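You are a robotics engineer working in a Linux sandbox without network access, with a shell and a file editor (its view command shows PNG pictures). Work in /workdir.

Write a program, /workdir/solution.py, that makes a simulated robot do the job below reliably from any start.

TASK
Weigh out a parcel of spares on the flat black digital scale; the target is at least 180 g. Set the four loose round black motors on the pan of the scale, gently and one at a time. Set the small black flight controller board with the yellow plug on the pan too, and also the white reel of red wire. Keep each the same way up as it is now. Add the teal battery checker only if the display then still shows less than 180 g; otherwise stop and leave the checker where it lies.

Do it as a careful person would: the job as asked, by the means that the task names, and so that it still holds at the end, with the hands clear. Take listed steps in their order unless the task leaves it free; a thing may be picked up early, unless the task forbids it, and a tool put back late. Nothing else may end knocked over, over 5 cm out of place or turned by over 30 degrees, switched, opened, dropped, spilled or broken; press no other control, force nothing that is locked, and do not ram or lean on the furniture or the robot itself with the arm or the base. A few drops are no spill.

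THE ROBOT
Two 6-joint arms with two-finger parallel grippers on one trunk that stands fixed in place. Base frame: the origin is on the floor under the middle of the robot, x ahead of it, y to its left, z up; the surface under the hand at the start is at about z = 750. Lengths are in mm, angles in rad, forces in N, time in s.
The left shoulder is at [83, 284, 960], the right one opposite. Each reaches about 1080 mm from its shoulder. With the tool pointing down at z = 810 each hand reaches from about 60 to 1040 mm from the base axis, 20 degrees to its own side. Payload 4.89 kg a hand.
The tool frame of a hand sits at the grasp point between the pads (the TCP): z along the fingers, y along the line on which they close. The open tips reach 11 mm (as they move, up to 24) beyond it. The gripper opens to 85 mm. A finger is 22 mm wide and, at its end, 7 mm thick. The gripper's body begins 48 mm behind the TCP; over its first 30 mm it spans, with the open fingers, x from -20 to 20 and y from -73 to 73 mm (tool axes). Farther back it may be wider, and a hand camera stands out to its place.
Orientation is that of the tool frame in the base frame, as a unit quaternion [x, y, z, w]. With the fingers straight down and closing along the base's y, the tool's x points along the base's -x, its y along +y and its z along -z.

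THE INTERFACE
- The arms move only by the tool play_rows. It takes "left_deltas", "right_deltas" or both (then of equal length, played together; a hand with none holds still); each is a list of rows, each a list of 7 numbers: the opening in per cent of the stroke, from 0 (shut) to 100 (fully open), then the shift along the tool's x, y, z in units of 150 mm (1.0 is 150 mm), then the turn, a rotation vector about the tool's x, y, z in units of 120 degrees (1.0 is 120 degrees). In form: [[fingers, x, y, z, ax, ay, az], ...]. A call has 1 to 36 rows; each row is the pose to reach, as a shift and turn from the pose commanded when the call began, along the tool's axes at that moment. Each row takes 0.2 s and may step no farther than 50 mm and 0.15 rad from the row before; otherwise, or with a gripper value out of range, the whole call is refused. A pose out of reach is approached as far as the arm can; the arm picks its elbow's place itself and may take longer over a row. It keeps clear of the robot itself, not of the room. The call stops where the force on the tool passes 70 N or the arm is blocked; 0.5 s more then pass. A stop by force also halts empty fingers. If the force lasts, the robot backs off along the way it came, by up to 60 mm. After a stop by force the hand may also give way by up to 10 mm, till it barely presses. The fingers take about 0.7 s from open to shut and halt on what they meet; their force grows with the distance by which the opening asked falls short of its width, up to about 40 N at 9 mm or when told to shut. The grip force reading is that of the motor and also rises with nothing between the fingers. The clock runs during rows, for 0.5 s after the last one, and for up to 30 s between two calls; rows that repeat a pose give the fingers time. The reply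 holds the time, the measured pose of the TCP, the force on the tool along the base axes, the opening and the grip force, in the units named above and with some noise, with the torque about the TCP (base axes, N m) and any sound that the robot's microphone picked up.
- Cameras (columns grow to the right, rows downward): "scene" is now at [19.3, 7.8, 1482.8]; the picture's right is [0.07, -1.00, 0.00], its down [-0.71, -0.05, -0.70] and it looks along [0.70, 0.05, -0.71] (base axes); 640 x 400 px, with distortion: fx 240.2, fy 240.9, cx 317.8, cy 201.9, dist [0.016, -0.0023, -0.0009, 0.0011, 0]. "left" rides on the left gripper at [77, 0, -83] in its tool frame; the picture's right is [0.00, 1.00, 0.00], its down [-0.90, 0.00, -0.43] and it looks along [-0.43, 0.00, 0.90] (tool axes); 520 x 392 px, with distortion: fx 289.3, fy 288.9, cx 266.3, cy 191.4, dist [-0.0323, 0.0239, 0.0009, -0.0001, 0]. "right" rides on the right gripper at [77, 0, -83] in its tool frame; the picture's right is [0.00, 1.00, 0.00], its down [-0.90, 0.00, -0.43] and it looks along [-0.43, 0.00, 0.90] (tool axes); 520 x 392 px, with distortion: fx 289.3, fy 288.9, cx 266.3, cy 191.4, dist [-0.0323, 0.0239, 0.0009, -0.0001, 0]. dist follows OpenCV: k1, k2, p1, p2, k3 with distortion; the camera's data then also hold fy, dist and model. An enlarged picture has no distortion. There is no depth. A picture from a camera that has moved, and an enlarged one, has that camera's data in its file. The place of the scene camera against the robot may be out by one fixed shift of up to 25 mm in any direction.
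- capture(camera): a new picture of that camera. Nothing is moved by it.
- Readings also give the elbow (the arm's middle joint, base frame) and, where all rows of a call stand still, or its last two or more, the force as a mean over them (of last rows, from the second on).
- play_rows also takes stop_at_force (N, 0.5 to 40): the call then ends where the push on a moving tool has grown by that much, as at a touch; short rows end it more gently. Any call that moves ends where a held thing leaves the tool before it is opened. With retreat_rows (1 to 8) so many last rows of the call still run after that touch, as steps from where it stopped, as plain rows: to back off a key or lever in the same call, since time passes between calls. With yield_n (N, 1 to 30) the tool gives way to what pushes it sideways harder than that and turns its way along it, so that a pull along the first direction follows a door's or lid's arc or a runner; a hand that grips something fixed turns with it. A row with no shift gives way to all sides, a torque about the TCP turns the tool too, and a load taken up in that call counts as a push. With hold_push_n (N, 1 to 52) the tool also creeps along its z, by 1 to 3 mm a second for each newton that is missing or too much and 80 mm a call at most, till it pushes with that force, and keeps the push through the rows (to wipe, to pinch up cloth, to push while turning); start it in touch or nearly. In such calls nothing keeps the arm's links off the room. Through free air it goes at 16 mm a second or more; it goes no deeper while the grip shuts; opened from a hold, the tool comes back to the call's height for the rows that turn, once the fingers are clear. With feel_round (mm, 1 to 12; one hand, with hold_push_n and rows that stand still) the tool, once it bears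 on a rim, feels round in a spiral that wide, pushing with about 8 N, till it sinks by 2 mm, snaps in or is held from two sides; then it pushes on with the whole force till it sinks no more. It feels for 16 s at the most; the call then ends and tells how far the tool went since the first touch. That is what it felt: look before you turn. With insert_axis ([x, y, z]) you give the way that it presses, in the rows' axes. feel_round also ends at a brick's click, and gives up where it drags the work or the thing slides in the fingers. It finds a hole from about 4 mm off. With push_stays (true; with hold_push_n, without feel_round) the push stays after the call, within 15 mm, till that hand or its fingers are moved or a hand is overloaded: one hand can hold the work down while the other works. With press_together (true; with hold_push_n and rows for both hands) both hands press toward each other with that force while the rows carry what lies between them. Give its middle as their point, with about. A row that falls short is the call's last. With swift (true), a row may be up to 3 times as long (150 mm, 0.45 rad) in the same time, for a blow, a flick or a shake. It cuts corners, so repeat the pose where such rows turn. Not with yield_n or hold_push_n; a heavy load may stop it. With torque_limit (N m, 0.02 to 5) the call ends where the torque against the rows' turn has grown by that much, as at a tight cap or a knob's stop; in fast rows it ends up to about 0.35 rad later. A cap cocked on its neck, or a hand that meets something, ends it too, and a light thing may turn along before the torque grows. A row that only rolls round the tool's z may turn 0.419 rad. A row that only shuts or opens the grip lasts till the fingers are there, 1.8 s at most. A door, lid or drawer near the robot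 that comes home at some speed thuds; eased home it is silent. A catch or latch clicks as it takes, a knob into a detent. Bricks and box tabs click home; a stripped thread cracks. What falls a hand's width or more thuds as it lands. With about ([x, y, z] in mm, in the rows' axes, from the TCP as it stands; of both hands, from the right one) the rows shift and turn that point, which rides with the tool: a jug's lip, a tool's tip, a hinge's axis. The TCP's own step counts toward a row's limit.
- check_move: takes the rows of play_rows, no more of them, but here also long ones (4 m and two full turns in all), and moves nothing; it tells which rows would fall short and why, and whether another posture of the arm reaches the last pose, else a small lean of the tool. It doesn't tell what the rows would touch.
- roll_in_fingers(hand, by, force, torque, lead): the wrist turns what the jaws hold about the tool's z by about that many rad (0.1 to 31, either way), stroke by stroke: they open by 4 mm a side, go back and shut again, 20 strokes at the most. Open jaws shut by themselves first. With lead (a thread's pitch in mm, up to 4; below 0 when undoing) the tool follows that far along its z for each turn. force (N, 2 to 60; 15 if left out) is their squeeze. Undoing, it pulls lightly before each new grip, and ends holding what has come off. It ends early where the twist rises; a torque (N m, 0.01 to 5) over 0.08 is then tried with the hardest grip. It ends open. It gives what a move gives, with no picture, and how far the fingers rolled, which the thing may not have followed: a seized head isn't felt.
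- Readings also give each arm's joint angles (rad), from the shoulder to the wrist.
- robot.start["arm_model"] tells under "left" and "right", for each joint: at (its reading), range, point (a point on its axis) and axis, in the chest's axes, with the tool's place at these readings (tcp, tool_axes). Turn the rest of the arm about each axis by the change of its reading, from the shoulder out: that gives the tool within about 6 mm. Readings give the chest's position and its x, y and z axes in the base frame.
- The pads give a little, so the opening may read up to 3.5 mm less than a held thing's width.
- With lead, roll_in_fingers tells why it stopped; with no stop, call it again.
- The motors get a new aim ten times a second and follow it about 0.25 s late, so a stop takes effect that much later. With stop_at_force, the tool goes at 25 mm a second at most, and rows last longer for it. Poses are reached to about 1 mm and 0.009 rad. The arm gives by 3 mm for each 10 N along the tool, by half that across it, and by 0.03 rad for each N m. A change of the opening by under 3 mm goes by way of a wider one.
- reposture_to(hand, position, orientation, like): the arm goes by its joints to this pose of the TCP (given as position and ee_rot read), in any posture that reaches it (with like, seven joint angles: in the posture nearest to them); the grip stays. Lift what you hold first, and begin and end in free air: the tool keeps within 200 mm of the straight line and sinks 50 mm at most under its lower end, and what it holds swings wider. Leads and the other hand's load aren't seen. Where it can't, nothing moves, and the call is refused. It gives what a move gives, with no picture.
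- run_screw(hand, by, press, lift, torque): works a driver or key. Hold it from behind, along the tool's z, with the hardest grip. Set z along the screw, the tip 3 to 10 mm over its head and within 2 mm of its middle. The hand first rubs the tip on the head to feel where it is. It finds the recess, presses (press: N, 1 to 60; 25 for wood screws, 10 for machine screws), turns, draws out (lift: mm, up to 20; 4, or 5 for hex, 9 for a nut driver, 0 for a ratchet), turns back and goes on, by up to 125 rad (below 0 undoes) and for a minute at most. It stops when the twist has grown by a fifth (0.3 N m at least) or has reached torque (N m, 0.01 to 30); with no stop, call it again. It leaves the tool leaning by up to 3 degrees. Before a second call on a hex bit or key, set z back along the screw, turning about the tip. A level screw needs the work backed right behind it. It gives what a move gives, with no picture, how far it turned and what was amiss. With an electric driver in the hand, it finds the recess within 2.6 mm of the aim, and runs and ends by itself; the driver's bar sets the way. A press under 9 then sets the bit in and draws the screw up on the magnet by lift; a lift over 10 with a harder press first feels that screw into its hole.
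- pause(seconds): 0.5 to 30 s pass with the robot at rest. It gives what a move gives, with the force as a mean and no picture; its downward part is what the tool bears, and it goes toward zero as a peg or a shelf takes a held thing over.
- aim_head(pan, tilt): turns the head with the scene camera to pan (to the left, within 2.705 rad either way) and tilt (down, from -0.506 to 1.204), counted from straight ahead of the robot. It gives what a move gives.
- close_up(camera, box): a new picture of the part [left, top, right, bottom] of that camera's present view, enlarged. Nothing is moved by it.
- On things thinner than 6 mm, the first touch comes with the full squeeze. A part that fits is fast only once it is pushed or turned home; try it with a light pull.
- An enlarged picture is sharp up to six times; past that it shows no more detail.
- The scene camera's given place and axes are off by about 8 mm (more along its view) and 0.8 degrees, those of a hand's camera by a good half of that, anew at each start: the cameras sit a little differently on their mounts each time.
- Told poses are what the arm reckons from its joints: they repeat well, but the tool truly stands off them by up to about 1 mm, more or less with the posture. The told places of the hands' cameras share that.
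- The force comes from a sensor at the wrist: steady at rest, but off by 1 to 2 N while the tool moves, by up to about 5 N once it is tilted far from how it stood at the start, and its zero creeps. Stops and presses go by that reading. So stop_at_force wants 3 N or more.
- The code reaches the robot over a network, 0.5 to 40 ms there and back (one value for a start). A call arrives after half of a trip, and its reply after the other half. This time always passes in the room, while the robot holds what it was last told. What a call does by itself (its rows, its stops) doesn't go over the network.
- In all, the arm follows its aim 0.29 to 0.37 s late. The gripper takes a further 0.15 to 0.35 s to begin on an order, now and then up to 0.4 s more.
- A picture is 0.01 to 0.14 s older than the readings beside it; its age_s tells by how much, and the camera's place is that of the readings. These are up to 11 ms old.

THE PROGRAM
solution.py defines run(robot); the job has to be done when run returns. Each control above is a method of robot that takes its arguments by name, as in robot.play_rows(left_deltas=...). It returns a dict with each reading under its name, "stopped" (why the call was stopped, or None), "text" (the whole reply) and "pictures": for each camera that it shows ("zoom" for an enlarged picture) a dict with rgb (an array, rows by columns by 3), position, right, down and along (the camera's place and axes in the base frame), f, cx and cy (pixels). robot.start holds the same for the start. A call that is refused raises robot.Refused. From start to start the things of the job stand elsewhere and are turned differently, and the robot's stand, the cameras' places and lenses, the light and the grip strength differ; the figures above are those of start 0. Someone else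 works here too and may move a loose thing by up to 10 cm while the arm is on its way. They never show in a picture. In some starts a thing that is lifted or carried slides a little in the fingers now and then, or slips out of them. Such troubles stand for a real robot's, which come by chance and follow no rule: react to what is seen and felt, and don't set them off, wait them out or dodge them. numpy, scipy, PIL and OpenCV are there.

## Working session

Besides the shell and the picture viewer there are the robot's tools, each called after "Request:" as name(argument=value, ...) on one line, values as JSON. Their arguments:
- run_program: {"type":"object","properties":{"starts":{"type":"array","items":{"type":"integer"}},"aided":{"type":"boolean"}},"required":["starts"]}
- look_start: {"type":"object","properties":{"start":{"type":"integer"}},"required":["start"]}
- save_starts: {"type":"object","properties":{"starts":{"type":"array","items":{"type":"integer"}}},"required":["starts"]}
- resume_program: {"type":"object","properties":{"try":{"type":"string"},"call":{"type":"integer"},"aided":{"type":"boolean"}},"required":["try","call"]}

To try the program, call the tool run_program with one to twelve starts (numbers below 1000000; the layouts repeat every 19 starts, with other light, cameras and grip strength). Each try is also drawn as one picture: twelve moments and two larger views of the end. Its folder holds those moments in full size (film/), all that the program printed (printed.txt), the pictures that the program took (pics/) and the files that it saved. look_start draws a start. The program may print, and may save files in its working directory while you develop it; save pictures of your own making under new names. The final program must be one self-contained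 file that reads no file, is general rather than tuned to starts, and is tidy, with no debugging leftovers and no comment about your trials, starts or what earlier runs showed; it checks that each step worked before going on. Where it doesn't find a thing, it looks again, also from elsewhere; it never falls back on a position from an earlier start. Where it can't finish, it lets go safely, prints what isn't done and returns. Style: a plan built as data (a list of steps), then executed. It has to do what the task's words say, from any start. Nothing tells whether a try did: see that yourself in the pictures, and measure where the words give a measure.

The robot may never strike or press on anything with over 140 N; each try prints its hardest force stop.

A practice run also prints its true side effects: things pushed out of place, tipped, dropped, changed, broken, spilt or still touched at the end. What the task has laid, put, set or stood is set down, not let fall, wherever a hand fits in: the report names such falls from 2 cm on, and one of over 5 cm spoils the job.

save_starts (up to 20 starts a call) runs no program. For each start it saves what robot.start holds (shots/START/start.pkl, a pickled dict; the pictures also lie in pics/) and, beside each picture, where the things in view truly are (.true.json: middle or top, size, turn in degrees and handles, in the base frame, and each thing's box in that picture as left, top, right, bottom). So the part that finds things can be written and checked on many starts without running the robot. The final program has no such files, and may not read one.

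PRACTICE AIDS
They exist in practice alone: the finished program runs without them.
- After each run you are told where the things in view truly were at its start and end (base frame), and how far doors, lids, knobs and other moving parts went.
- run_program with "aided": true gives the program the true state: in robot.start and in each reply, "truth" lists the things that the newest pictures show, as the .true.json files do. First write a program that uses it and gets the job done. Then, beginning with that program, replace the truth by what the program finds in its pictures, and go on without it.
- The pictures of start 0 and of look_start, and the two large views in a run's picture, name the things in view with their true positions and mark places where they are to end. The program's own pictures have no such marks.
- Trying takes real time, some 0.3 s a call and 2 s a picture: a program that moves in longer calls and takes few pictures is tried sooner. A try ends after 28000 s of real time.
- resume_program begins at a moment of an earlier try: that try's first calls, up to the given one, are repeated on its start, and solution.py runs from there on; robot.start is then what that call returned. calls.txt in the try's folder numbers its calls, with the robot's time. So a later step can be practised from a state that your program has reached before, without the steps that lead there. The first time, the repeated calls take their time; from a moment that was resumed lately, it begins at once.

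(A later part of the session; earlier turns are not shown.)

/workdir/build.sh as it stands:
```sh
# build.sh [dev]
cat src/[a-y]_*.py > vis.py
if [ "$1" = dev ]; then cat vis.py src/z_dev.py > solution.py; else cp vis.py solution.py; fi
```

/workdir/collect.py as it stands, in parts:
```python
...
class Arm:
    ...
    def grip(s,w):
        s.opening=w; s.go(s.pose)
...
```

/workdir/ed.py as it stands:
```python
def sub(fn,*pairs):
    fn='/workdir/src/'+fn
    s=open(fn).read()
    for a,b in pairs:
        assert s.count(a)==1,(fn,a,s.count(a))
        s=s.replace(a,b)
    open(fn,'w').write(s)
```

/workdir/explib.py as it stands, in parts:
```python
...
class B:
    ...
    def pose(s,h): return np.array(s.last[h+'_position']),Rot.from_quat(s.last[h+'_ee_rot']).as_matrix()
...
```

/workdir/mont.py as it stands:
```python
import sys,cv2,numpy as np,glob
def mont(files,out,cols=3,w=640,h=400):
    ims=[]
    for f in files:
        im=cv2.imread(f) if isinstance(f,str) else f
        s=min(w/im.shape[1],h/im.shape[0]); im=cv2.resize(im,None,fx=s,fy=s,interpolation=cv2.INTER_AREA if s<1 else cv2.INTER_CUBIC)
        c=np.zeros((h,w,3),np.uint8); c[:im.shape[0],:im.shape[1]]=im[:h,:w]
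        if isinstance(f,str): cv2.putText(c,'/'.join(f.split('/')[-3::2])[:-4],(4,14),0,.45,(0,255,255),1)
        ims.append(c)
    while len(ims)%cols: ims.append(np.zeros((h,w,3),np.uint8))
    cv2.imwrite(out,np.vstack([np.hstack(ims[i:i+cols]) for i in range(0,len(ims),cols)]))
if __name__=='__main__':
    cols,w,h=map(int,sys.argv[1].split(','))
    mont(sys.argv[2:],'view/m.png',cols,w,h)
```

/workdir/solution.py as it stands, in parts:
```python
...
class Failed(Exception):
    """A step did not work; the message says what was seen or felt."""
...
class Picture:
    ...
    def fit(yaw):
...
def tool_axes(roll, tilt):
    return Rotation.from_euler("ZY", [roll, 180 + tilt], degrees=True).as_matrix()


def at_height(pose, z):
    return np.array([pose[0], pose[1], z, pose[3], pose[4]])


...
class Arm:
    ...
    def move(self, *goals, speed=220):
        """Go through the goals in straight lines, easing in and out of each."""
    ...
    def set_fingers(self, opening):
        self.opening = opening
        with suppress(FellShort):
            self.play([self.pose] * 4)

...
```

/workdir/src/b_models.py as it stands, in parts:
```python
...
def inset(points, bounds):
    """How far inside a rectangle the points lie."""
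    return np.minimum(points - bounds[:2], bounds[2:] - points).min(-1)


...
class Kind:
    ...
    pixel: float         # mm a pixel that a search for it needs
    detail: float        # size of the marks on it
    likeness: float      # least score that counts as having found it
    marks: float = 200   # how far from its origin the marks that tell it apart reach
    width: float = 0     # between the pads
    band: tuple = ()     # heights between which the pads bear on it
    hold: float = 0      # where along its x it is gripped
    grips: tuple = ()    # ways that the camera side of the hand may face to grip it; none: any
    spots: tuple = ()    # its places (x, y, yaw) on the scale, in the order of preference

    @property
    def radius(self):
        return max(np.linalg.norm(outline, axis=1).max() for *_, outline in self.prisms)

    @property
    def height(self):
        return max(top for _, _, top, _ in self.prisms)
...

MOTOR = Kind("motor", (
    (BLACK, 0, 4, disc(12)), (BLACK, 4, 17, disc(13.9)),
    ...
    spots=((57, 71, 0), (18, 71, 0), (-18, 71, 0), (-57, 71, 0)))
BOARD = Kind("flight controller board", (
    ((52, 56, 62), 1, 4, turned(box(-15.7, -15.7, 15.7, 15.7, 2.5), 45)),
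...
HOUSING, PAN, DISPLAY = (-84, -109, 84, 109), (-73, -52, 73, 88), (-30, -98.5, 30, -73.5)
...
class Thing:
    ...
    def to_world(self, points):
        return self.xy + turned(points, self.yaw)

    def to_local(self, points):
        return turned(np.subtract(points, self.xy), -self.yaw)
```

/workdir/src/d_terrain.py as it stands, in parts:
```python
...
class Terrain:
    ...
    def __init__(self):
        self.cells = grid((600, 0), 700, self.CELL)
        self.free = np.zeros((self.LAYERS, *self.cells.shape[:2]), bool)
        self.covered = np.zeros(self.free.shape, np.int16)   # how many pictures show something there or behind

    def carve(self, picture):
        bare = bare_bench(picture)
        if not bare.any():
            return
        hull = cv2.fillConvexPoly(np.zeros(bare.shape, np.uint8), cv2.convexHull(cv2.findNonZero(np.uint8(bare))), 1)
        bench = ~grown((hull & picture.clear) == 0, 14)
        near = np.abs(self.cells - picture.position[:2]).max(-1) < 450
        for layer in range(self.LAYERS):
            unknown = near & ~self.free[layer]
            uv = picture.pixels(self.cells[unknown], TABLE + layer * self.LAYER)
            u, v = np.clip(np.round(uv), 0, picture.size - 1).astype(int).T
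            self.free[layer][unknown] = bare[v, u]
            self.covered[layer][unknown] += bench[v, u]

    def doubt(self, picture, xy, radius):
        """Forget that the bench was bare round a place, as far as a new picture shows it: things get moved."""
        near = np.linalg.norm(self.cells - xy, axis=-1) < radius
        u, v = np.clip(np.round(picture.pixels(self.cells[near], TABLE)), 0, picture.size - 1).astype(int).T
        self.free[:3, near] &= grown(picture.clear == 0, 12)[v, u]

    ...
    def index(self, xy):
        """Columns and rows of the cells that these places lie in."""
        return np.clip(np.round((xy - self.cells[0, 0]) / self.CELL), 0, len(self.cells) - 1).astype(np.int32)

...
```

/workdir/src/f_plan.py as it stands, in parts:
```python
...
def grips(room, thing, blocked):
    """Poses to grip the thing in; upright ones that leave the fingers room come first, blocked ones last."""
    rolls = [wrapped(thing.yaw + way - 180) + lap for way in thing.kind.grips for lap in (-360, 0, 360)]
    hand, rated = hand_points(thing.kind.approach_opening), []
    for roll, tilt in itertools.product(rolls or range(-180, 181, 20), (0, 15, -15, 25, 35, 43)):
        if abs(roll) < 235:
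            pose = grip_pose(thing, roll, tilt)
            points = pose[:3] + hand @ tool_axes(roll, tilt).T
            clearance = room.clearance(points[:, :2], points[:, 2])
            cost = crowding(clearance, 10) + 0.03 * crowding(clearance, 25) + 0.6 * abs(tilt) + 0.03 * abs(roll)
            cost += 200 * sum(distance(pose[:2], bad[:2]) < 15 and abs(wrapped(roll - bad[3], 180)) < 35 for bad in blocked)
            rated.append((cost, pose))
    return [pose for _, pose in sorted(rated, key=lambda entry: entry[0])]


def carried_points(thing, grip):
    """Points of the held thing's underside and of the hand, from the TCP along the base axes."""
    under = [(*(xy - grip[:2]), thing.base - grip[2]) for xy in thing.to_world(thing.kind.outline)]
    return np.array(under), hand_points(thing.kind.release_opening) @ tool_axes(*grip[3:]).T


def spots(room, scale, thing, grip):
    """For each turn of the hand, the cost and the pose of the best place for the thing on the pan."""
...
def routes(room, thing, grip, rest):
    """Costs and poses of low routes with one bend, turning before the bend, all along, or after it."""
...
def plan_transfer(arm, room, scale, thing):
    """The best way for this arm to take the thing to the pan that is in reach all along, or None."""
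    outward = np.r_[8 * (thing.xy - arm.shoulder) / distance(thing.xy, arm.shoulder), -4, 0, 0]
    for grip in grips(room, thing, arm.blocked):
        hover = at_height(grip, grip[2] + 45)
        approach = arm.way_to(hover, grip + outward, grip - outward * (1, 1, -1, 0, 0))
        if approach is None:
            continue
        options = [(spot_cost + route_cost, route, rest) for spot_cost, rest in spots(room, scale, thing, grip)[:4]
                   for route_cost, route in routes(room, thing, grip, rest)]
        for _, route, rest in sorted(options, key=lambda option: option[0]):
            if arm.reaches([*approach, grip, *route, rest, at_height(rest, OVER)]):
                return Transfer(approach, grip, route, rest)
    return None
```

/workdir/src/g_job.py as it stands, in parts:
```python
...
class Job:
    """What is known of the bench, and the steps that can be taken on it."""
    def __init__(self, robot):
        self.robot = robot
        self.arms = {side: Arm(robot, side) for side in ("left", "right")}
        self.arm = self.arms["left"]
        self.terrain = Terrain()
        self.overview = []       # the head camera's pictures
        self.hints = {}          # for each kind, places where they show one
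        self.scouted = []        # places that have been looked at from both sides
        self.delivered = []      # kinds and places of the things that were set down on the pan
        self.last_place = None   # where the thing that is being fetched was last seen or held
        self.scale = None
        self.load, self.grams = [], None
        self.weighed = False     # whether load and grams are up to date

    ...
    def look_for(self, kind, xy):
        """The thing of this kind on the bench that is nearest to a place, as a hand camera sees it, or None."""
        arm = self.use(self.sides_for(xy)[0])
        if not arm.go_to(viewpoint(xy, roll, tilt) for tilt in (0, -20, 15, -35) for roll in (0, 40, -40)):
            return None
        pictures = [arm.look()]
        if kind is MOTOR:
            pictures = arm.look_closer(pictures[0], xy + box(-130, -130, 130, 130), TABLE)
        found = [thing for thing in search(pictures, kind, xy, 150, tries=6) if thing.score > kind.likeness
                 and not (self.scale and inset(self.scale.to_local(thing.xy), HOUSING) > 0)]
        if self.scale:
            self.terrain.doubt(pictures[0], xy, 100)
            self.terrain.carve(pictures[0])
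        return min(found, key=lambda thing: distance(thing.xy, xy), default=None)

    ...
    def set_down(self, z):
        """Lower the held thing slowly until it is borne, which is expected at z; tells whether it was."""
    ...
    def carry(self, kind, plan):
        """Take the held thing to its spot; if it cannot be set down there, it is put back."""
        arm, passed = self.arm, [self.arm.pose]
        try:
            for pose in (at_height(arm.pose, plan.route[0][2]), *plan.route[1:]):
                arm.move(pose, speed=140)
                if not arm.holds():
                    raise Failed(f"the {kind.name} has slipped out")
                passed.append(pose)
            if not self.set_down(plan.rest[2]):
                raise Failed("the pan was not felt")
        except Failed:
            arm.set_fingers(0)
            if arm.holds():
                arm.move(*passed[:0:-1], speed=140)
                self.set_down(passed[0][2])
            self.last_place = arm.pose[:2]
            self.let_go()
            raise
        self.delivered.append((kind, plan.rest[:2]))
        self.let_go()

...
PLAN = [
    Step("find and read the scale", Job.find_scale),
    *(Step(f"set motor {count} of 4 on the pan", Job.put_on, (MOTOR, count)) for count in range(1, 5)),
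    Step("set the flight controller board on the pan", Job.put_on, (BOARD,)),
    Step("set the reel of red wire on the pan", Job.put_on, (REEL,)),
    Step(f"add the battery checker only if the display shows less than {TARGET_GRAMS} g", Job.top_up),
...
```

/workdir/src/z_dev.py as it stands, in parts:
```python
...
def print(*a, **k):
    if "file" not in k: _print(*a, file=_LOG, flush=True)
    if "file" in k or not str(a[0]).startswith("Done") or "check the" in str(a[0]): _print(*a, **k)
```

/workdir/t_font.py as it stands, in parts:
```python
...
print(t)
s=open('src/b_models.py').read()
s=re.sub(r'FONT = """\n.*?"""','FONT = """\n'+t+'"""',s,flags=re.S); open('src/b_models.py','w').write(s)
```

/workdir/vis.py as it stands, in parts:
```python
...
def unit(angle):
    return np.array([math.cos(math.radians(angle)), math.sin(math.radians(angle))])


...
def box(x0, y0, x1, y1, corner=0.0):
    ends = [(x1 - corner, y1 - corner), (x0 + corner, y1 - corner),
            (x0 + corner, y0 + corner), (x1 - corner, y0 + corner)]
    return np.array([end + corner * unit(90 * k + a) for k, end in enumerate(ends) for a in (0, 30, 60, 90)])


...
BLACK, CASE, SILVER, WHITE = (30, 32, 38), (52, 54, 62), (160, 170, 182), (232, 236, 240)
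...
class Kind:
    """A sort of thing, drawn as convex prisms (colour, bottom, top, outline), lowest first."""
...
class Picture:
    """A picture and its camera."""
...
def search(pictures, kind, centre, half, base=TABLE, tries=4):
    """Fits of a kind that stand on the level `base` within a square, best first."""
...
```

Request:
run_program(starts=[8,46,0])

```text
start 8: the program ran to its end; ended at 251 s after 155 calls; force stops 0; side effects: spare motor tipped; spare motor was let fall 3 cm into its place; picture: runs/015_start8/film.png
truly, at the start (base frame, mm): wire reel middle [336.0, -263.0, 764.0], turned 87.0 degrees; digital scale pan top [590.0, 215.0, 768.0], turned 0.0 degrees; flight controller board middle [962.0, 128.0, 754.0], turned -86.0 degrees; spare motor middle [501.0, -29.0, 752.0], turned 87.0 degrees; spare motor middle [329.0, 49.0, 752.0], turned -92.0 degrees; power supply switch middle [809.0, -289.0, 866.0], turned to -18.0 degrees (shut -18.0, open 18.0); digital scale middle [590.0, 197.0, 759.0], turned 0.0 degrees; soldering station switch middle [825.0, -436.0, 843.0], turned to -18.0 degrees (shut -18.0, open 18.0); voltage dial middle [776.0, -289.0, 786.0], turned to -100.0 degrees (shut -100.0, open 100.0); test lead middle [726.0, -334.0, 753.0]; digital scale tare button middle [645.0, 111.0, 769.0], slid to -0.0 (shut 0.0, open 2.0); bench power supply middle [848.0, -290.0, 802.0], turned -91.0 degrees; test lead socket middle [663.0, -305.0, 754.0], turned -90.0 degrees; power board middle [685.0, -390.0, 753.0], turned -102.0 degrees; red battery wire middle [679.0, -274.0, 758.0]; black battery wire middle [678.0, -263.0, 758.0]
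truly, at the end (base frame, mm): wire reel middle [336.0, -263.0, 764.0], turned 87.0 degrees; digital scale pan top [590.0, 215.0, 768.0], turned 0.0 degrees; flight controller board middle [962.0, 128.0, 754.0], turned -86.0 degrees; spare motor middle [495.0, 264.0, 764.0], turned 90.0 degrees; spare motor middle [511.0, 178.0, 770.0], turned -155.0 degrees; spare motor middle [484.0, 121.0, 752.0], turned 178.0 degrees; spare motor middle [463.0, 242.0, 752.0], turned -145.0 degrees; spare motor's bell middle [511.0, 178.0, 780.0], turned to 0.7 degrees (shut 0.0, open 360.0); spare motor's bell middle [463.0, 242.0, 762.0], turned to -1.8 degrees (shut 0.0, open 360.0); spare motor's bell middle [484.0, 121.0, 762.0], turned to -3.0 degrees (shut 0.0, open 360.0); spare motor's bell middle [485.0, 264.0, 764.0], turned to -0.1 degrees (shut 0.0, open 360.0); digital scale middle [590.0, 197.0, 759.0], turned 0.0 degrees; digital scale tare button middle [645.0, 111.0, 769.0], slid to -0.0 (shut 0.0, open 2.0); steel parts dish middle [625.0, 45.0, 759.0], turned -90.0 degrees; flux brush middle [575.0, -426.0, 758.0], turned 88.0 degrees; throttle stick gimbal middle [629.0, -47.0, 786.0], turned to -0.0 degrees (shut -22.0, open 22.0)
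truly, parts that move: power supply switch turns from -18 (shut) to 18 (open) degrees: -18 at the start, -18 to -18 on the way, -18 at the end; soldering station switch turns from -18 (shut) to 18 (open) degrees: -18 at the start, -18 to -18 on the way, -18 at the end; voltage dial turns from -100 (shut) to 100 (open) degrees: -100 at the start, -100 to -100 on the way, -100 at the end; digital scale tare button slides from 0 (shut) to 2 (open) mm: -0 at the start, -0 to -0 on the way, -0 at the end; heat dial turns from -90 (shut) to 90 (open) degrees: -90 at the start, -90 to -90 on the way, -90 at the end; spare motor's bell turns from 0 (shut) to 360 (open) degrees: 0 at the start, 0 to 0 on the way, 0 at the end; rear right motor turns from 0 (shut) to 360 (open) degrees: -0 at the start, -0 to -0 on the way, -0 at the end; front right motor turns from 0 (shut) to 360 (open) degrees: -0 at the start, -0 to -0 on the way, -0 at the end
the left arm was stopped: stopped in row 8 (left hand): the held thing left the tool; the commanded pose is now the measured one
dropped -9 [495.01176727 265.20881304]
dropped -4 [500.9287304 217.3132021]
dropped 0 [505.84587637 169.39846871]
dropped -15 [491.7664965  121.12040886]

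start 46: the program ran to its end; ended at 297 s after 184 calls; force stops 0; side effects: spare motor tipped; spare motor tipped; spare motor was let fall 2 cm into its place; picture: runs/015_start46/film.png
truly, at the start (base frame, mm): wire reel middle [336.0, -263.0, 764.0], turned 87.0 degrees; digital scale pan top [590.0, 215.0, 768.0], turned 0.0 degrees; flight controller board middle [962.0, 128.0, 754.0], turned -86.0 degrees; spare motor middle [501.0, -29.0, 752.0], turned 87.0 degrees; spare motor middle [453.0, -95.0, 752.0], turned -151.0 degrees; spare motor middle [329.0, 49.0, 752.0], turned -92.0 degrees; pitch stick middle [639.0, -134.0, 804.0], turned to 0.0 degrees (shut -25.0, open 25.0); radio power switch middle [609.0, -93.0, 799.0], turned to -18.0 degrees (shut -18.0, open 18.0); pitch stick gimbal middle [639.0, -134.0, 786.0], turned to -0.0 degrees (shut -22.0, open 22.0); throttle stick middle [621.0, -48.0, 802.0], turned to -25.0 degrees (shut -25.0, open 25.0); battery pack middle [610.0, -215.0, 764.0], turned -4.0 degrees; radio controller middle [646.0, -89.0, 769.0], turned -84.0 degrees; throttle stick gimbal middle [629.0, -47.0, 786.0], turned to -0.0 degrees (shut -22.0, open 22.0); arm switch middle [665.0, -35.0, 799.0], turned to -18.0 degrees (shut -18.0, open 18.0); battery pack middle [608.0, -272.0, 766.0], turned 3.0 degrees; black battery wire middle [679.0, -215.0, 758.0]
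truly, at the end (base frame, mm): wire reel middle [336.0, -263.0, 764.0], turned 87.0 degrees; digital scale pan top [590.0, 215.0, 768.0], turned 0.0 degrees; flight controller board middle [962.0, 128.0, 754.0], turned -86.0 degrees; spare motor middle [483.0, 211.0, 764.0], turned 101.0 degrees; spare motor middle [475.0, 172.0, 752.0], turned -150.0 degrees; spare motor middle [509.0, 124.0, 770.0], turned -90.0 degrees; spare motor middle [511.0, 263.0, 782.0], turned 76.0 degrees; spare motor's bell middle [509.0, 124.0, 780.0], turned to 0.0 degrees (shut 0.0, open 360.0); spare motor's bell middle [473.0, 210.0, 764.0], turned to -1.2 degrees (shut 0.0, open 360.0); spare motor's bell middle [521.0, 260.0, 782.0], turned to -0.4 degrees (shut 0.0, open 360.0); spare motor's bell middle [475.0, 172.0, 762.0], turned to -0.2 degrees (shut 0.0, open 360.0); digital scale middle [590.0, 197.0, 759.0], turned 0.0 degrees; digital scale tare button middle [645.0, 111.0, 769.0], slid to -0.0 (shut 0.0, open 2.0); steel parts dish middle [625.0, 45.0, 759.0], turned -90.0 degrees; flux brush middle [575.0, -426.0, 758.0], turned 88.0 degrees; throttle stick gimbal middle [629.0, -47.0, 786.0], turned to -0.0 degrees (shut -22.0, open 22.0)
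truly, parts that move: pitch stick turns from -25 (shut) to 25 (open) degrees: 0 at the start, 0 to 0 on the way, 0 at the end; radio power switch turns from -18 (shut) to 18 (open) degrees: -18 at the start, -18 to -18 on the way, -18 at the end; pitch stick gimbal turns from -22 (shut) to 22 (open) degrees: -0 at the start, -0 to -0 on the way, -0 at the end; throttle stick turns from -25 (shut) to 25 (open) degrees: -25 at the start, -25 to -25 on the way, -25 at the end; throttle stick gimbal turns from -22 (shut) to 22 (open) degrees: -0 at the start, -0 to -0 on the way, -0 at the end; arm switch turns from -18 (shut) to 18 (open) degrees: -18 at the start, -18 to -18 on the way, -18 at the end; spare motor's bell turns from 0 (shut) to 360 (open) degrees: 0 at the start, -0.4 to 0 on the way, -0.4 at the end; rear right motor turns from 0 (shut) to 360 (open) degrees: -0 at the start, -0 to -0 on the way, -0 at the end
dropped -12 [494.         267.66666667]
dropped -6 [500.         219.66666667]
the fingers shut to 0 mm, which is not the motor
dropped -2 [504.         171.66666667]
the fingers met something on their way down to the motor
dropped 3 [509.         123.66666667]

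start 0: the program ran to its end; ended at 200 s after 124 calls; force stops 0; side effects: spare motor tipped; spare motor was let fall 3 cm into its place; picture: runs/015_start0/film.png
truly, at the start (base frame, mm): wire reel middle [345.0, -279.0, 764.0], turned -63.0 degrees; digital scale pan top [540.0, 215.0, 768.0], turned 0.0 degrees; flight controller board middle [897.0, 125.0, 754.0], turned 59.0 degrees; spare motor middle [481.0, -43.0, 752.0], turned 162.0 degrees; spare motor middle [282.0, 166.0, 752.0], turned -128.0 degrees; pitch stick middle [589.0, -134.0, 804.0], turned to 0.0 degrees (shut -25.0, open 25.0); pitch stick gimbal middle [589.0, -134.0, 786.0], turned to -0.0 degrees (shut -22.0, open 22.0); radio power switch middle [559.0, -93.0, 799.0], turned to -18.0 degrees (shut -18.0, open 18.0); power supply switch middle [759.0, -289.0, 866.0], turned to -18.0 degrees (shut -18.0, open 18.0); battery pack middle [560.0, -215.0, 764.0], turned -4.0 degrees; black battery wire middle [629.0, -215.0, 758.0]; red battery wire middle [628.0, -225.0, 758.0]; battery pack middle [558.0, -272.0, 766.0], turned 3.0 degrees; black battery wire middle [628.0, -263.0, 758.0]; throttle stick middle [571.0, -48.0, 802.0], turned to -25.0 degrees (shut -25.0, open 25.0); red battery wire middle [629.0, -274.0, 758.0]
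truly, at the end (base frame, mm): wire reel middle [345.0, -279.0, 764.0], turned -63.0 degrees; digital scale pan top [540.0, 215.0, 768.0], turned 0.0 degrees; flight controller board middle [897.0, 125.0, 754.0], turned 59.0 degrees; spare motor middle [435.0, 124.0, 752.0], turned 171.0 degrees; spare motor middle [442.0, 267.0, 764.0], turned -90.0 degrees; spare motor middle [438.0, 209.0, 752.0], turned -137.0 degrees; spare motor middle [458.0, 171.0, 770.0], turned -129.0 degrees; spare motor's bell middle [458.0, 171.0, 780.0], turned to -0.0 degrees (shut 0.0, open 360.0); spare motor's bell middle [438.0, 209.0, 762.0], turned to -0.8 degrees (shut 0.0, open 360.0); spare motor's bell middle [435.0, 124.0, 762.0], turned to 0.3 degrees (shut 0.0, open 360.0); spare motor's bell middle [432.0, 267.0, 764.0], turned to -0.1 degrees (shut 0.0, open 360.0); digital scale middle [540.0, 197.0, 759.0], turned 0.0 degrees; digital scale tare button middle [595.0, 111.0, 769.0], slid to -0.0 (shut 0.0, open 2.0); steel parts dish middle [575.0, 45.0, 759.0], turned -90.0 degrees; flux brush middle [525.0, -426.0, 758.0], turned 88.0 degrees; throttle stick gimbal middle [579.0, -47.0, 786.0], turned to -0.0 degrees (shut -22.0, open 22.0)
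truly, parts that move: pitch stick turns from -25 (shut) to 25 (open) degrees: 0 at the start, 0 to 0 on the way, 0 at the end; pitch stick gimbal turns from -22 (shut) to 22 (open) degrees: -0 at the start, -0 to -0 on the way, -0 at the end; radio power switch turns from -18 (shut) to 18 (open) degrees: -18 at the start, -18 to -18 on the way, -18 at the end; power supply switch turns from -18 (shut) to 18 (open) degrees: -18 at the start, -18 to -18 on the way, -18 at the end; throttle stick turns from -25 (shut) to 25 (open) degrees: -25 at the start, -25 to -25 on the way, -25 at the end; rear right motor turns from 0 (shut) to 360 (open) degrees: -0 at the start, -0 to -0 on the way, -0 at the end; digital scale tare button slides from 0 (shut) to 2 (open) mm: -0 at the start, -0 to -0 on the way, -0 at the end; spare motor's bell turns from 0 (shut) to 360 (open) degrees: 0 at the start, 0 to 0.3 on the way, 0.3 at the end
dropped -9 [448.         267.33333333]
dropped -4 [453.         219.33333333]
dropped 0 [457.         171.33333333]
dropped -15 [442.         123.33333333]
```

```bash
cd /workdir && for s in 8 46 0; do ls runs/015_start$s/pics/*zoom.png | sort -t/ -k4 -n | tail -2; done > /tmp/l; cat /tmp/l; python3 mont.py 3,560,430 $(sed -n '1p;3p;5p' /tmp/l) $(sed -n '2p;4p;6p' /tmp/l)
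```

```text
runs/015_start8/pics/178_zoom.png
runs/015_start8/pics/182_zoom.png
runs/015_start46/pics/209_zoom.png
runs/015_start46/pics/213_zoom.png
runs/015_start0/pics/144_zoom.png
runs/015_start0/pics/148_zoom.png
```

View /workdir/view/m.png

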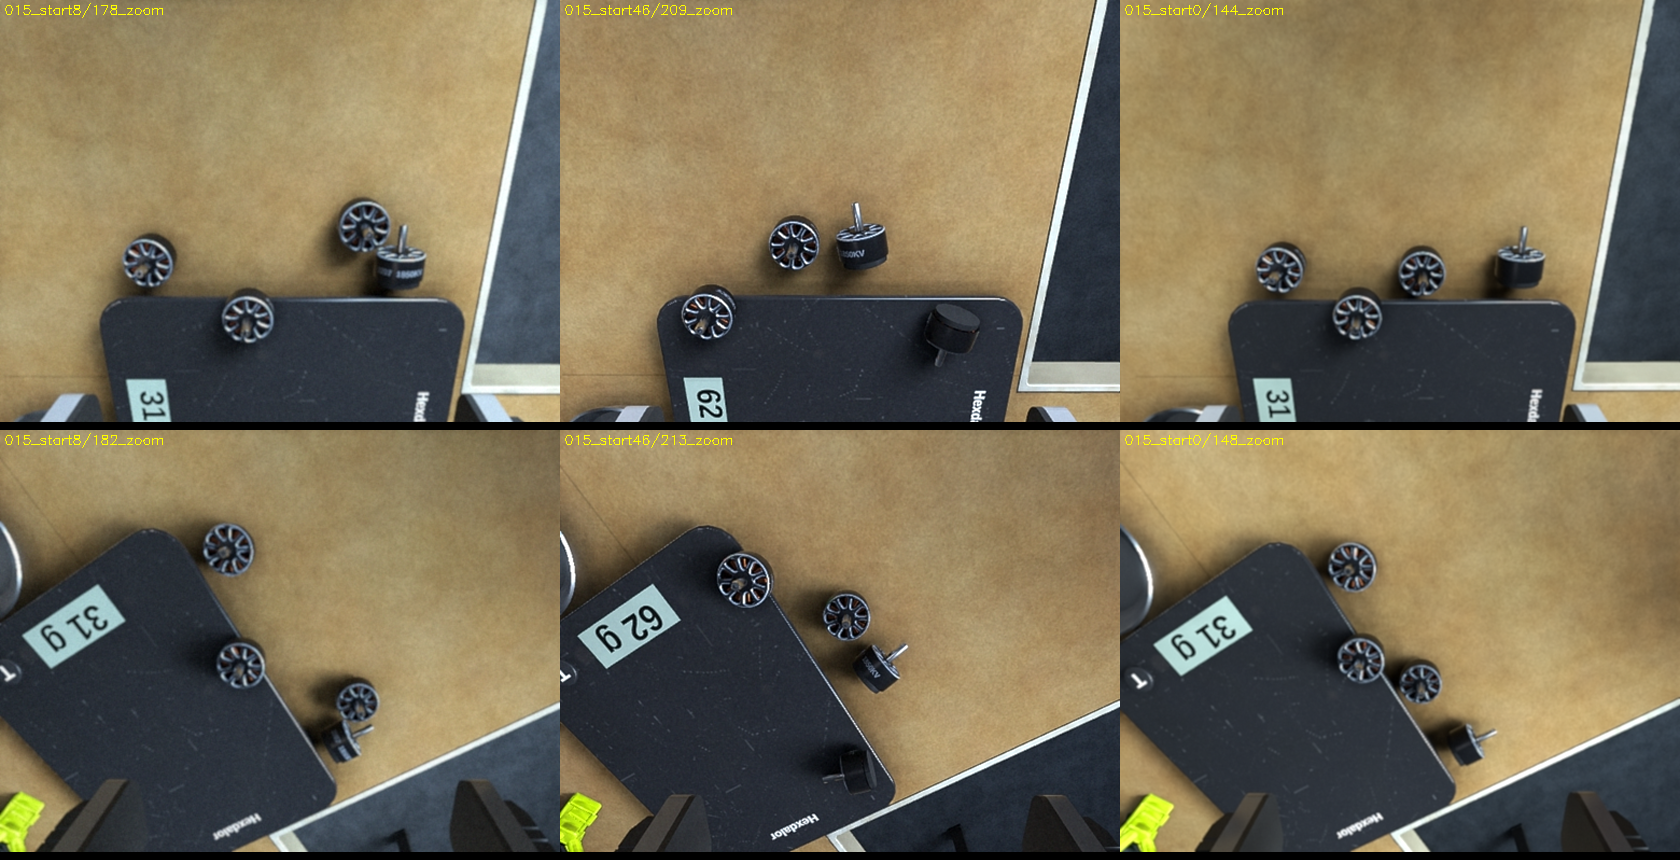

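```bash
cd /workdir && cat t_lib.py | head -40; ls runs/015_start8/pics | tail -9; cat > t_lying.py <<'E'
import json,glob,sys,numpy as np,cv2
from vis import *
def load(f):
    d=json.load(open(f[:-3]+'json')); d['rgb']=cv2.imread(f)[...,::-1]; return Picture(d)
def barrel(colour, x0, x1, radius):
    return [(colour, 14 - half, 14 + half, box(x0, -wide, x1, wide)) for wide, half in (radius * unit(a) for a in (15, 45, 75))]
def mk(v):
    face={0:[],1:barrel((95,100,110),6.5,7,13.6),2:barrel(SILVER,6.5,7,13.6)}[v]
    return Kind("toppled motor", (*barrel(BLACK,-10.5,-6.5,12.3), *barrel(BLACK,-6.5,6.5,14.3), *face, *([(BLACK,22,22,box(-6.5,-12,6,12))] if v else []), (SILVER,12,16,box(7,-2.3,21.5,2.3))),
      face=14, period=360, pixel=1.6, detail=8, likeness=0.5, width=28, band=(9,19), grips=(0,))
for v in (0,1,2):
  K=mk(v); print('variant',v)
  for s,c in ((8,(480,197)),(46,(480,197)),(0,(430,197))):
    fs=sorted(glob.glob(f'runs/015_start{s}/pics/*.png'),key=lambda f:int(f.split('/')[-1].split('_')[0]))[-4:]
    for a,b in (fs[:2],fs[2:]):
        P=[load(a),load(b)]
        print(s,[(np.round(t.xy).tolist(),round(t.yaw),round(t.score,2)) for t in search(P,K,np.array(c,float),130,tries=6)][:4], '| on pan', [(np.round(t.xy).tolist(),round(t.yaw),round(t.score,2)) for t in search(P,K,np.array(c,float)+(60,0),80,768,tries=4)][:2] if s==46 else '')
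E
python3 t_lying.py
```

```text
from vis import *
import pickle,glob,time,sys
from mont import mont
def datasets():
    for fn in sorted(glob.glob('runs/005*/data.pkl')):
        D,T=pickle.load(open(fn,'rb')); X=pickle.load(open(fn.replace('data','cal'),'rb'))
        for k in X: X[k]=X[k]/[1,1,1,500,500,500]
        yield fn,D,T,X
OPENS={'motor low':45,'board low':46,'reel low':78}
def pic(d,X):
    p=Picture(d[2]); p.correct(X.get(d[1],np.zeros(6)))
    if d[3] is not None:
        R=Rotation.from_quat(d[4]).as_matrix()
        for q in finger_parts(OPENS.get(d[0],85)): p.blank(d[3]+q@R.T)
    return p
165_left.png
177_left.json
177_left.png
178_zoom.json
178_zoom.png
181_left.json
181_left.png
182_zoom.json
182_zoom.png
variant 0
8 [([594.0, 126.0], 265, 0.56), ([591.0, 321.0], 114, 0.5), ([531.0, 330.0], 106, 0.39), ([521.0, 289.0], 307, 0.26)] | on pan 
8 [([567.0, 286.0], 354, 0.82), ([556.0, 95.0], 7, 0.64), ([490.0, 260.0], 177, 0.45), ([552.0, 328.0], -4, 0.38)] | on pan 
46 [([600.0, 133.0], 264, 0.56), ([476.0, 214.0], 188, 0.39), ([561.0, 309.0], 113, 0.35), ([603.0, 309.0], 102, 0.34)] | on pan [([606.0, 138.0], 259, 0.8), ([554.0, 137.0], 273, 0.66)]
46 [([554.0, 99.0], 10, 0.65), ([473.0, 211.0], 188, 0.54), ([520.0, 292.0], 241, 0.53), ([515.0, 262.0], 157, 0.41)] | on pan [([604.0, 279.0], 176, 0.8), ([605.0, 131.0], 270, 0.79)]
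0 [([551.0, 130.0], 264, 0.56), ([437.0, 264.0], 233, 0.46), ([527.0, 298.0], 110, 0.37), ([316.0, 325.0], 252, 0.34)] | on pan 
0 [([518.0, 292.0], 357, 0.83), ([509.0, 105.0], 9, 0.64), ([440.0, 269.0], 172, 0.55), ([437.0, 213.0], 144, 0.32)] | on pan 
variant 1
8 [([590.0, 124.0], 284, 0.62), ([591.0, 322.0], 101, 0.59), ([597.0, 291.0], 260, 0.48), ([484.0, 261.0], 178, 0.46)] | on pan 
8 [([556.0, 96.0], 4, 0.61), ([488.0, 260.0], 178, 0.57), ([552.0, 328.0], 17, 0.41), ([525.0, 286.0], 287, 0.35)] | on pan 
46 [([603.0, 69.0], 238, 0.69), ([473.0, 215.0], 190, 0.63), ([522.0, 297.0], 328, 0.37), ([562.0, 310.0], 69, 0.37)] | on pan [([554.0, 139.0], 270, 0.7), ([604.0, 135.0], 269, 0.65)]
46 [([471.0, 211.0], 190, 0.67), ([554.0, 101.0], 1, 0.61), ([513.0, 262.0], 163, 0.44), ([595.0, 297.0], 263, 0.41)] | on pan [([555.0, 130.0], 269, 0.79), ([605.0, 130.0], 270, 0.78)]
0 [([547.0, 128.0], 284, 0.63), ([439.0, 263.0], 177, 0.62), ([557.0, 318.0], 100, 0.54), ([318.0, 316.0], 274, 0.46)] | on pan 
0 [([438.0, 269.0], 181, 0.68), ([509.0, 106.0], 4, 0.61), ([478.0, 291.0], 284, 0.36), ([437.0, 213.0], 142, 0.32)] | on pan 
variant 2
8 [([594.0, 89.0], 93, 0.66), ([589.0, 124.0], 287, 0.66), ([591.0, 322.0], 101, 0.62), ([596.0, 291.0], 262, 0.6)] | on pan 
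8 [([596.0, 124.0], 271, 0.75), ([488.0, 260.0], 178, 0.62), ([600.0, 290.0], 264, 0.55), ([553.0, 328.0], 22, 0.43)] | on pan 
46 [([602.0, 69.0], 233, 0.71), ([599.0, 301.0], 263, 0.67), ([473.0, 214.0], 190, 0.66), ([522.0, 297.0], 331, 0.39)] | on pan [([607.0, 137.0], 252, 0.69), ([554.0, 139.0], 272, 0.65)]
46 [([471.0, 211.0], 190, 0.7), ([595.0, 297.0], 264, 0.5), ([466.0, 318.0], 267, 0.47), ([421.0, 318.0], 272, 0.47)] | on pan [([555.0, 130.0], 269, 0.78), ([605.0, 130.0], 270, 0.77)]
0 [([439.0, 263.0], 177, 0.7), ([564.0, 321.0], 119, 0.67), ([547.0, 128.0], 285, 0.64), ([534.0, 291.0], 264, 0.55)] | on pan 
0 [([549.0, 134.0], 269, 0.76), ([438.0, 269.0], 179, 0.74), ([552.0, 297.0], 263, 0.55), ([434.0, 316.0], 268, 0.49)] | on pan 
```

```bash
cd /workdir && cp -r src src_before_topple && python3 - <<'E'
from ed import sub
sub('b_models.py',
('''    spots: tuple = ()    # its places''','''    tilts: tuple = (0, 15, -15, 25, 35, 43)
    spots: tuple = ()    # its places'''),
('''MOTOR = Kind("motor", (''','''def barrel(colour, start, end, radius):
    """Prisms for a part of a motor that lies on its side."""
    corners = [radius * unit(angle) for angle in (15, 45, 75)]
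    return [(colour, 14 - high, 14 + high, box(start, -wide, end, wide)) for wide, high in corners]


MOTOR = Kind("motor", ('''),
('''BOARD = Kind("flight''','''TOPPLED = Kind("toppled motor", (
    *barrel(BLACK, -10.5, -6.5, 12.3), *barrel(BLACK, -6.5, 6.5, 14.3), *barrel(SILVER, 6.5, 7, 13.6),
    (BLACK, 22, 22, box(-6.5, -12, 6, 12)), (SILVER, 12, 16, box(7, -2.3, 21.5, 2.3))),
    face=14, period=360, pixel=1.6, detail=8, likeness=0.5, width=28, band=(6, 22), hold=3, grips=(0,), tilts=(-15,))
BOARD = Kind("flight'''))
sub('d_terrain.py',
('''        self.covered = np.zeros(self.free.shape, np.int16)   # how many pictures show something there or behind
''','''        self.covered = np.zeros(self.free.shape, np.int16)   # how many pictures show something there or behind
        self.once_bare = self.free[0].copy()
'''),
('''            self.covered[layer][unknown] += bench[v, u]
''','''            self.covered[layer][unknown] += bench[v, u]
        self.once_bare |= self.free[0]

    def was_bare(self, xy):
        column, row = self.index(xy)
        return self.once_bare[row, column]
'''))
sub('f_plan.py',
('''(0, 15, -15, 25, 35, 43)):''','''thing.kind.tilts):'''),
('''def carried_points(thing, grip):''','''def as_carried(thing, grip):
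    """The thing and its grip as they travel: a toppled motor is swung up so far that it stands when let go."""
    if thing.kind is not TOPPLED:
        return thing, grip
    to_centre = (np.r_[thing.xy, thing.top] - grip[:3]) @ tool_axes(*grip[3:])
    centre = np.r_[thing.to_world((7, 0)), thing.base + 15]
    return replace(thing, kind=MOTOR), np.r_[centre - tool_axes(grip[3], 45) @ to_centre, grip[3], 45]


def carried_points(thing, grip):'''),
('''        options = [(spot_cost + route_cost, route, rest) for spot_cost, rest in spots(room, scale, thing, grip)[:4]
                   for route_cost, route in routes(room, thing, grip, rest)]
''','''        carried = as_carried(thing, grip)
        options = [(spot_cost + route_cost, route, rest) for spot_cost, rest in spots(room, scale, *carried)[:4]
                   for route_cost, route in routes(room, *carried, rest)]
'''))
sub('g_job.py',
('''        self.scale = None
        self.load, self.grams''','''        self.slipped = False     # whether anything has left the fingers on the way
        self.scale = None
        self.load, self.grams'''),
('''        found = [thing for thing in search(pictures, kind, xy, 150, tries=6) if thing.score > kind.likeness
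                 and not (self.scale and inset(self.scale.to_local(thing.xy), HOUSING) > 0)]
        if self.scale:
''','''        found = [thing for thing in search(pictures, kind, xy, 150, tries=6) if thing.score > kind.likeness]
        if kind is MOTOR and self.slipped:
            fits = search(pictures, TOPPLED, xy, 150, tries=16)
            found = [fit for fit in fits if fit.score > TOPPLED.likeness and self.terrain.was_bare(fit.xy)] or found
        if self.scale:
            found = [thing for thing in found if inset(self.scale.to_local(thing.xy), HOUSING) < 0]
'''),
('''                self.set_down(passed[0][2])
            self.last_place''','''                self.set_down(passed[0][2])
            else:
                self.slipped = True
            self.last_place'''))
E
cat > faults.py <<'E'

# ---- fault injection (development only): let each motor fall on the scale's edge once
_carry = Job.carry
_dropped = set()
def carry(self, kind, plan):
    n = len(self.delivered)
    if kind is MOTOR and n not in _dropped and plan.rest[4] < 44:
        _dropped.add(n); arm = self.arm
        xy = self.scale.to_world([(-84 - 9, 30), (-84 - 8, -20), (-55, -109 - 9), (-84 - 10, -70)][n])
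        arm.move(at_height(arm.pose, plan.route[0][2]), speed=140)
        tip = tool_axes(*arm.pose[3:]) @ (0, 0, 17)
        arm.move(np.r_[xy - tip[:2], arm.pose[2:]], speed=140)
        arm.set_fingers(50); arm.move(at_height(arm.pose, arm.pose[2] + 60)); self.slipped = True; self.last_place = xy
        raise Failed("STAGED DROP")
    _carry(self, kind, plan)
Job.carry = carry
del PLAN[5:]
E
sh build.sh dev; cat faults.py >> solution.py;  python3 -c "import solution"; rm -f log.txt
```

```text
(no output)
```

Request:
run_program(starts=[0,8])

```text
start 0: the program ran to its end; ended at 499 s after 302 calls; force stops 0; side effects: none; picture: runs/016_start0/film.png
truly, at the start (base frame, mm): wire reel middle [345.0, -279.0, 764.0], turned -63.0 degrees; digital scale pan top [540.0, 215.0, 768.0], turned 0.0 degrees; flight controller board middle [897.0, 125.0, 754.0], turned 59.0 degrees; spare motor middle [481.0, -43.0, 752.0], turned 162.0 degrees; spare motor middle [282.0, 166.0, 752.0], turned -128.0 degrees; pitch stick middle [589.0, -134.0, 804.0], turned to 0.0 degrees (shut -25.0, open 25.0); pitch stick gimbal middle [589.0, -134.0, 786.0], turned to -0.0 degrees (shut -22.0, open 22.0); radio power switch middle [559.0, -93.0, 799.0], turned to -18.0 degrees (shut -18.0, open 18.0); power supply switch middle [759.0, -289.0, 866.0], turned to -18.0 degrees (shut -18.0, open 18.0); battery pack middle [560.0, -215.0, 764.0], turned -4.0 degrees; black battery wire middle [629.0, -215.0, 758.0]; red battery wire middle [628.0, -225.0, 758.0]; battery pack middle [558.0, -272.0, 766.0], turned 3.0 degrees; black battery wire middle [628.0, -263.0, 758.0]; throttle stick middle [571.0, -48.0, 802.0], turned to -25.0 degrees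 (shut -25.0, open 25.0); red battery wire middle [629.0, -274.0, 758.0]
truly, at the end (base frame, mm): wire reel middle [345.0, -279.0, 764.0], turned -63.0 degrees; digital scale pan top [540.0, 215.0, 768.0], turned 0.0 degrees; flight controller board middle [897.0, 125.0, 754.0], turned 59.0 degrees; spare motor middle [282.0, 166.0, 752.0], turned -128.0 degrees; flux brush middle [525.0, -426.0, 758.0], turned 88.0 degrees; spare motor's bell middle [515.0, 265.0, 780.0], turned to 0.1 degrees (shut 0.0, open 360.0); speed controller board middle [600.0, -460.0, 753.0], turned -82.0 degrees; yellow propeller middle [647.0, 460.0, 784.0], turned -90.0 degrees; soldering iron cord middle [610.0, -536.0, 757.0]; battery pack middle [558.0, -272.0, 766.0], turned 3.0 degrees; rear right motor middle [651.0, 448.0, 772.0], turned to -0.0 degrees (shut 0.0, open 360.0); spare motor's bell middle [589.0, 263.0, 780.0], turned to 0.4 degrees (shut 0.0, open 360.0); power board middle [635.0, -390.0, 753.0], turned -102.0 degrees; soldering iron middle [669.0, -590.0, 786.0], turned -90.0 degrees; test lead socket middle [613.0, -305.0, 754.0], turned -90.0 degrees; nut driver middle [583.0, -660.0, 758.0], turned -2.0 degrees
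truly, parts that move: pitch stick turns from -25 (shut) to 25 (open) degrees: 0 at the start, 0 to 0 on the way, 0 at the end; pitch stick gimbal turns from -22 (shut) to 22 (open) degrees: -0 at the start, -0 to -0 on the way, -0 at the end; radio power switch turns from -18 (shut) to 18 (open) degrees: -18 at the start, -18 to -18 on the way, -18 at the end; power supply switch turns from -18 (shut) to 18 (open) degrees: -18 at the start, -18 to -18 on the way, -18 at the end; throttle stick turns from -25 (shut) to 25 (open) degrees: -25 at the start, -25 to -25 on the way, -25 at the end; rear right motor turns from 0 (shut) to 360 (open) degrees: -0 at the start, -0 to -0 on the way, -0 at the end; digital scale tare button slides from 0 (shut) to 2 (open) mm: -0 at the start, -0 to -0 on the way, -0 at the end; spare motor's bell turns from 0 (shut) to 360 (open) degrees: 0 at the start, 0 to 0.4 on the way, 0.4 at the end
Trouble (set motor 1 of 4 on the pan): STAGED DROP.
Trouble (set motor 2 of 4 on the pan): STAGED DROP.
Trouble (set motor 3 of 4 on the pan): the fingers shut to 0 mm, which is not the toppled motor.
Trouble (set motor 3 of 4 on the pan): the fingers shut to 0 mm, which is not the toppled motor.
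Trouble (set motor 3 of 4 on the pan): the fingers shut to 0 mm, which is not the toppled motor.
Trouble (set motor 3 of 4 on the pan): the fingers shut to 0 mm, which is not the toppled motor.
Trouble (set motor 3 of 4 on the pan): the toppled motor is no longer under the hand.
Trouble (set motor 3 of 4 on the pan): the fingers shut to 0 mm, which is not the toppled motor.
Trouble (set motor 3 of 4 on the pan): the toppled motor is no longer under the hand.
Trouble (set motor 3 of 4 on the pan): the fingers shut to 0 mm, which is not the toppled motor.
Trouble (set motor 3 of 4 on the pan): the fingers shut to 0 mm, which is not the toppled motor.
Trouble (set motor 3 of 4 on the pan): the fingers shut to 0 mm, which is not the toppled motor.
Trouble (set motor 3 of 4 on the pan): the toppled motor is no longer under the hand.
Trouble (set motor 3 of 4 on the pan): the fingers shut to 0 mm, which is not the toppled motor.
Not done: set motor 3 of 4 on the pan.
Not done: set motor 4 of 4 on the pan.

start 8: the program ran to its end; ended at 271 s after 174 calls; force stops 0; side effects: spare motor tipped; picture: runs/016_start8/film.png
truly, at the start (base frame, mm): wire reel middle [336.0, -263.0, 764.0], turned 87.0 degrees; digital scale pan top [590.0, 215.0, 768.0], turned 0.0 degrees; flight controller board middle [962.0, 128.0, 754.0], turned -86.0 degrees; spare motor middle [501.0, -29.0, 752.0], turned 87.0 degrees; spare motor middle [329.0, 49.0, 752.0], turned -92.0 degrees; power supply switch middle [809.0, -289.0, 866.0], turned to -18.0 degrees (shut -18.0, open 18.0); digital scale middle [590.0, 197.0, 759.0], turned 0.0 degrees; soldering station switch middle [825.0, -436.0, 843.0], turned to -18.0 degrees (shut -18.0, open 18.0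); voltage dial middle [776.0, -289.0, 786.0], turned to -100.0 degrees (shut -100.0, open 100.0); test lead middle [726.0, -334.0, 753.0]; digital scale tare button middle [645.0, 111.0, 769.0], slid to -0.0 (shut 0.0, open 2.0); bench power supply middle [848.0, -290.0, 802.0], turned -91.0 degrees; test lead socket middle [663.0, -305.0, 754.0], turned -90.0 degrees; power board middle [685.0, -390.0, 753.0], turned -102.0 degrees; red battery wire middle [679.0, -274.0, 758.0]; black battery wire middle [678.0, -263.0, 758.0]
truly, at the end (base frame, mm): wire reel middle [336.0, -263.0, 764.0], turned 87.0 degrees; digital scale pan top [590.0, 215.0, 768.0], turned 0.0 degrees; flight controller board middle [962.0, 128.0, 754.0], turned -86.0 degrees; spare motor middle [453.0, -95.0, 752.0], turned -151.0 degrees; spare motor middle [490.0, 225.0, 764.0], turned -88.0 degrees; flux brush middle [575.0, -426.0, 758.0], turned 88.0 degrees; spare motor's bell middle [480.0, 225.0, 764.0], turned to -0.0 degrees (shut 0.0, open 360.0); speed controller board middle [650.0, -460.0, 753.0], turned -82.0 degrees; battery pack middle [608.0, -272.0, 766.0], turned 3.0 degrees; soldering iron cord middle [660.0, -536.0, 757.0]; yellow propeller middle [697.0, 460.0, 784.0], turned -90.0 degrees; rear right motor middle [701.0, 448.0, 772.0], turned to -0.0 degrees (shut 0.0, open 360.0); power board middle [685.0, -390.0, 753.0], turned -102.0 degrees; nut driver middle [633.0, -660.0, 758.0], turned -2.0 degrees; test lead socket middle [663.0, -305.0, 754.0], turned -90.0 degrees; soldering iron middle [719.0, -590.0, 786.0], turned -90.0 degrees
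truly, parts that move: power supply switch turns from -18 (shut) to 18 (open) degrees: -18 at the start, -18 to -18 on the way, -18 at the end; soldering station switch turns from -18 (shut) to 18 (open) degrees: -18 at the start, -18 to -18 on the way, -18 at the end; voltage dial turns from -100 (shut) to 100 (open) degrees: -100 at the start, -100 to -100 on the way, -100 at the end; digital scale tare button slides from 0 (shut) to 2 (open) mm: -0 at the start, -0 to -0 on the way, -0 at the end; heat dial turns from -90 (shut) to 90 (open) degrees: -90 at the start, -90 to -90 on the way, -90 at the end; spare motor's bell turns from 0 (shut) to 360 (open) degrees: 0 at the start, 0 to 0 on the way, -0 at the end; rear right motor turns from 0 (shut) to 360 (open) degrees: -0 at the start, -0 to -0 on the way, -0 at the end; front right motor turns from 0 (shut) to 360 (open) degrees: -0 at the start, -0 to -0 on the way, -0 at the end
Trouble (set motor 1 of 4 on the pan): STAGED DROP.
Trouble (set motor 1 of 4 on the pan): the toppled motor is no longer under the hand.
Trouble (set motor 1 of 4 on the pan): the toppled motor is no longer under the hand.
Trouble (set motor 1 of 4 on the pan): the toppled motor is no longer under the hand.
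Trouble (set motor 1 of 4 on the pan): the toppled motor is no longer under the hand.
Trouble (set motor 1 of 4 on the pan): the toppled motor is no longer under the hand.
Trouble (set motor 1 of 4 on the pan): the toppled motor is no longer under the hand.
Trouble (set motor 1 of 4 on the pan): the toppled motor is no longer under the hand.
Trouble (set motor 1 of 4 on the pan): the toppled motor is no longer under the hand.
Trouble (set motor 1 of 4 on the pan): the toppled motor is no longer under the hand.
Trouble (set motor 1 of 4 on the pan): the toppled motor is no longer under the hand.
Trouble (set motor 1 of 4 on the pan): the toppled motor is no longer under the hand.
Not done: set motor 1 of 4 on the pan.
Not done: set motor 2 of 4 on the pan.
Not done: set motor 3 of 4 on the pan.
Not done: set motor 4 of 4 on the pan.
```

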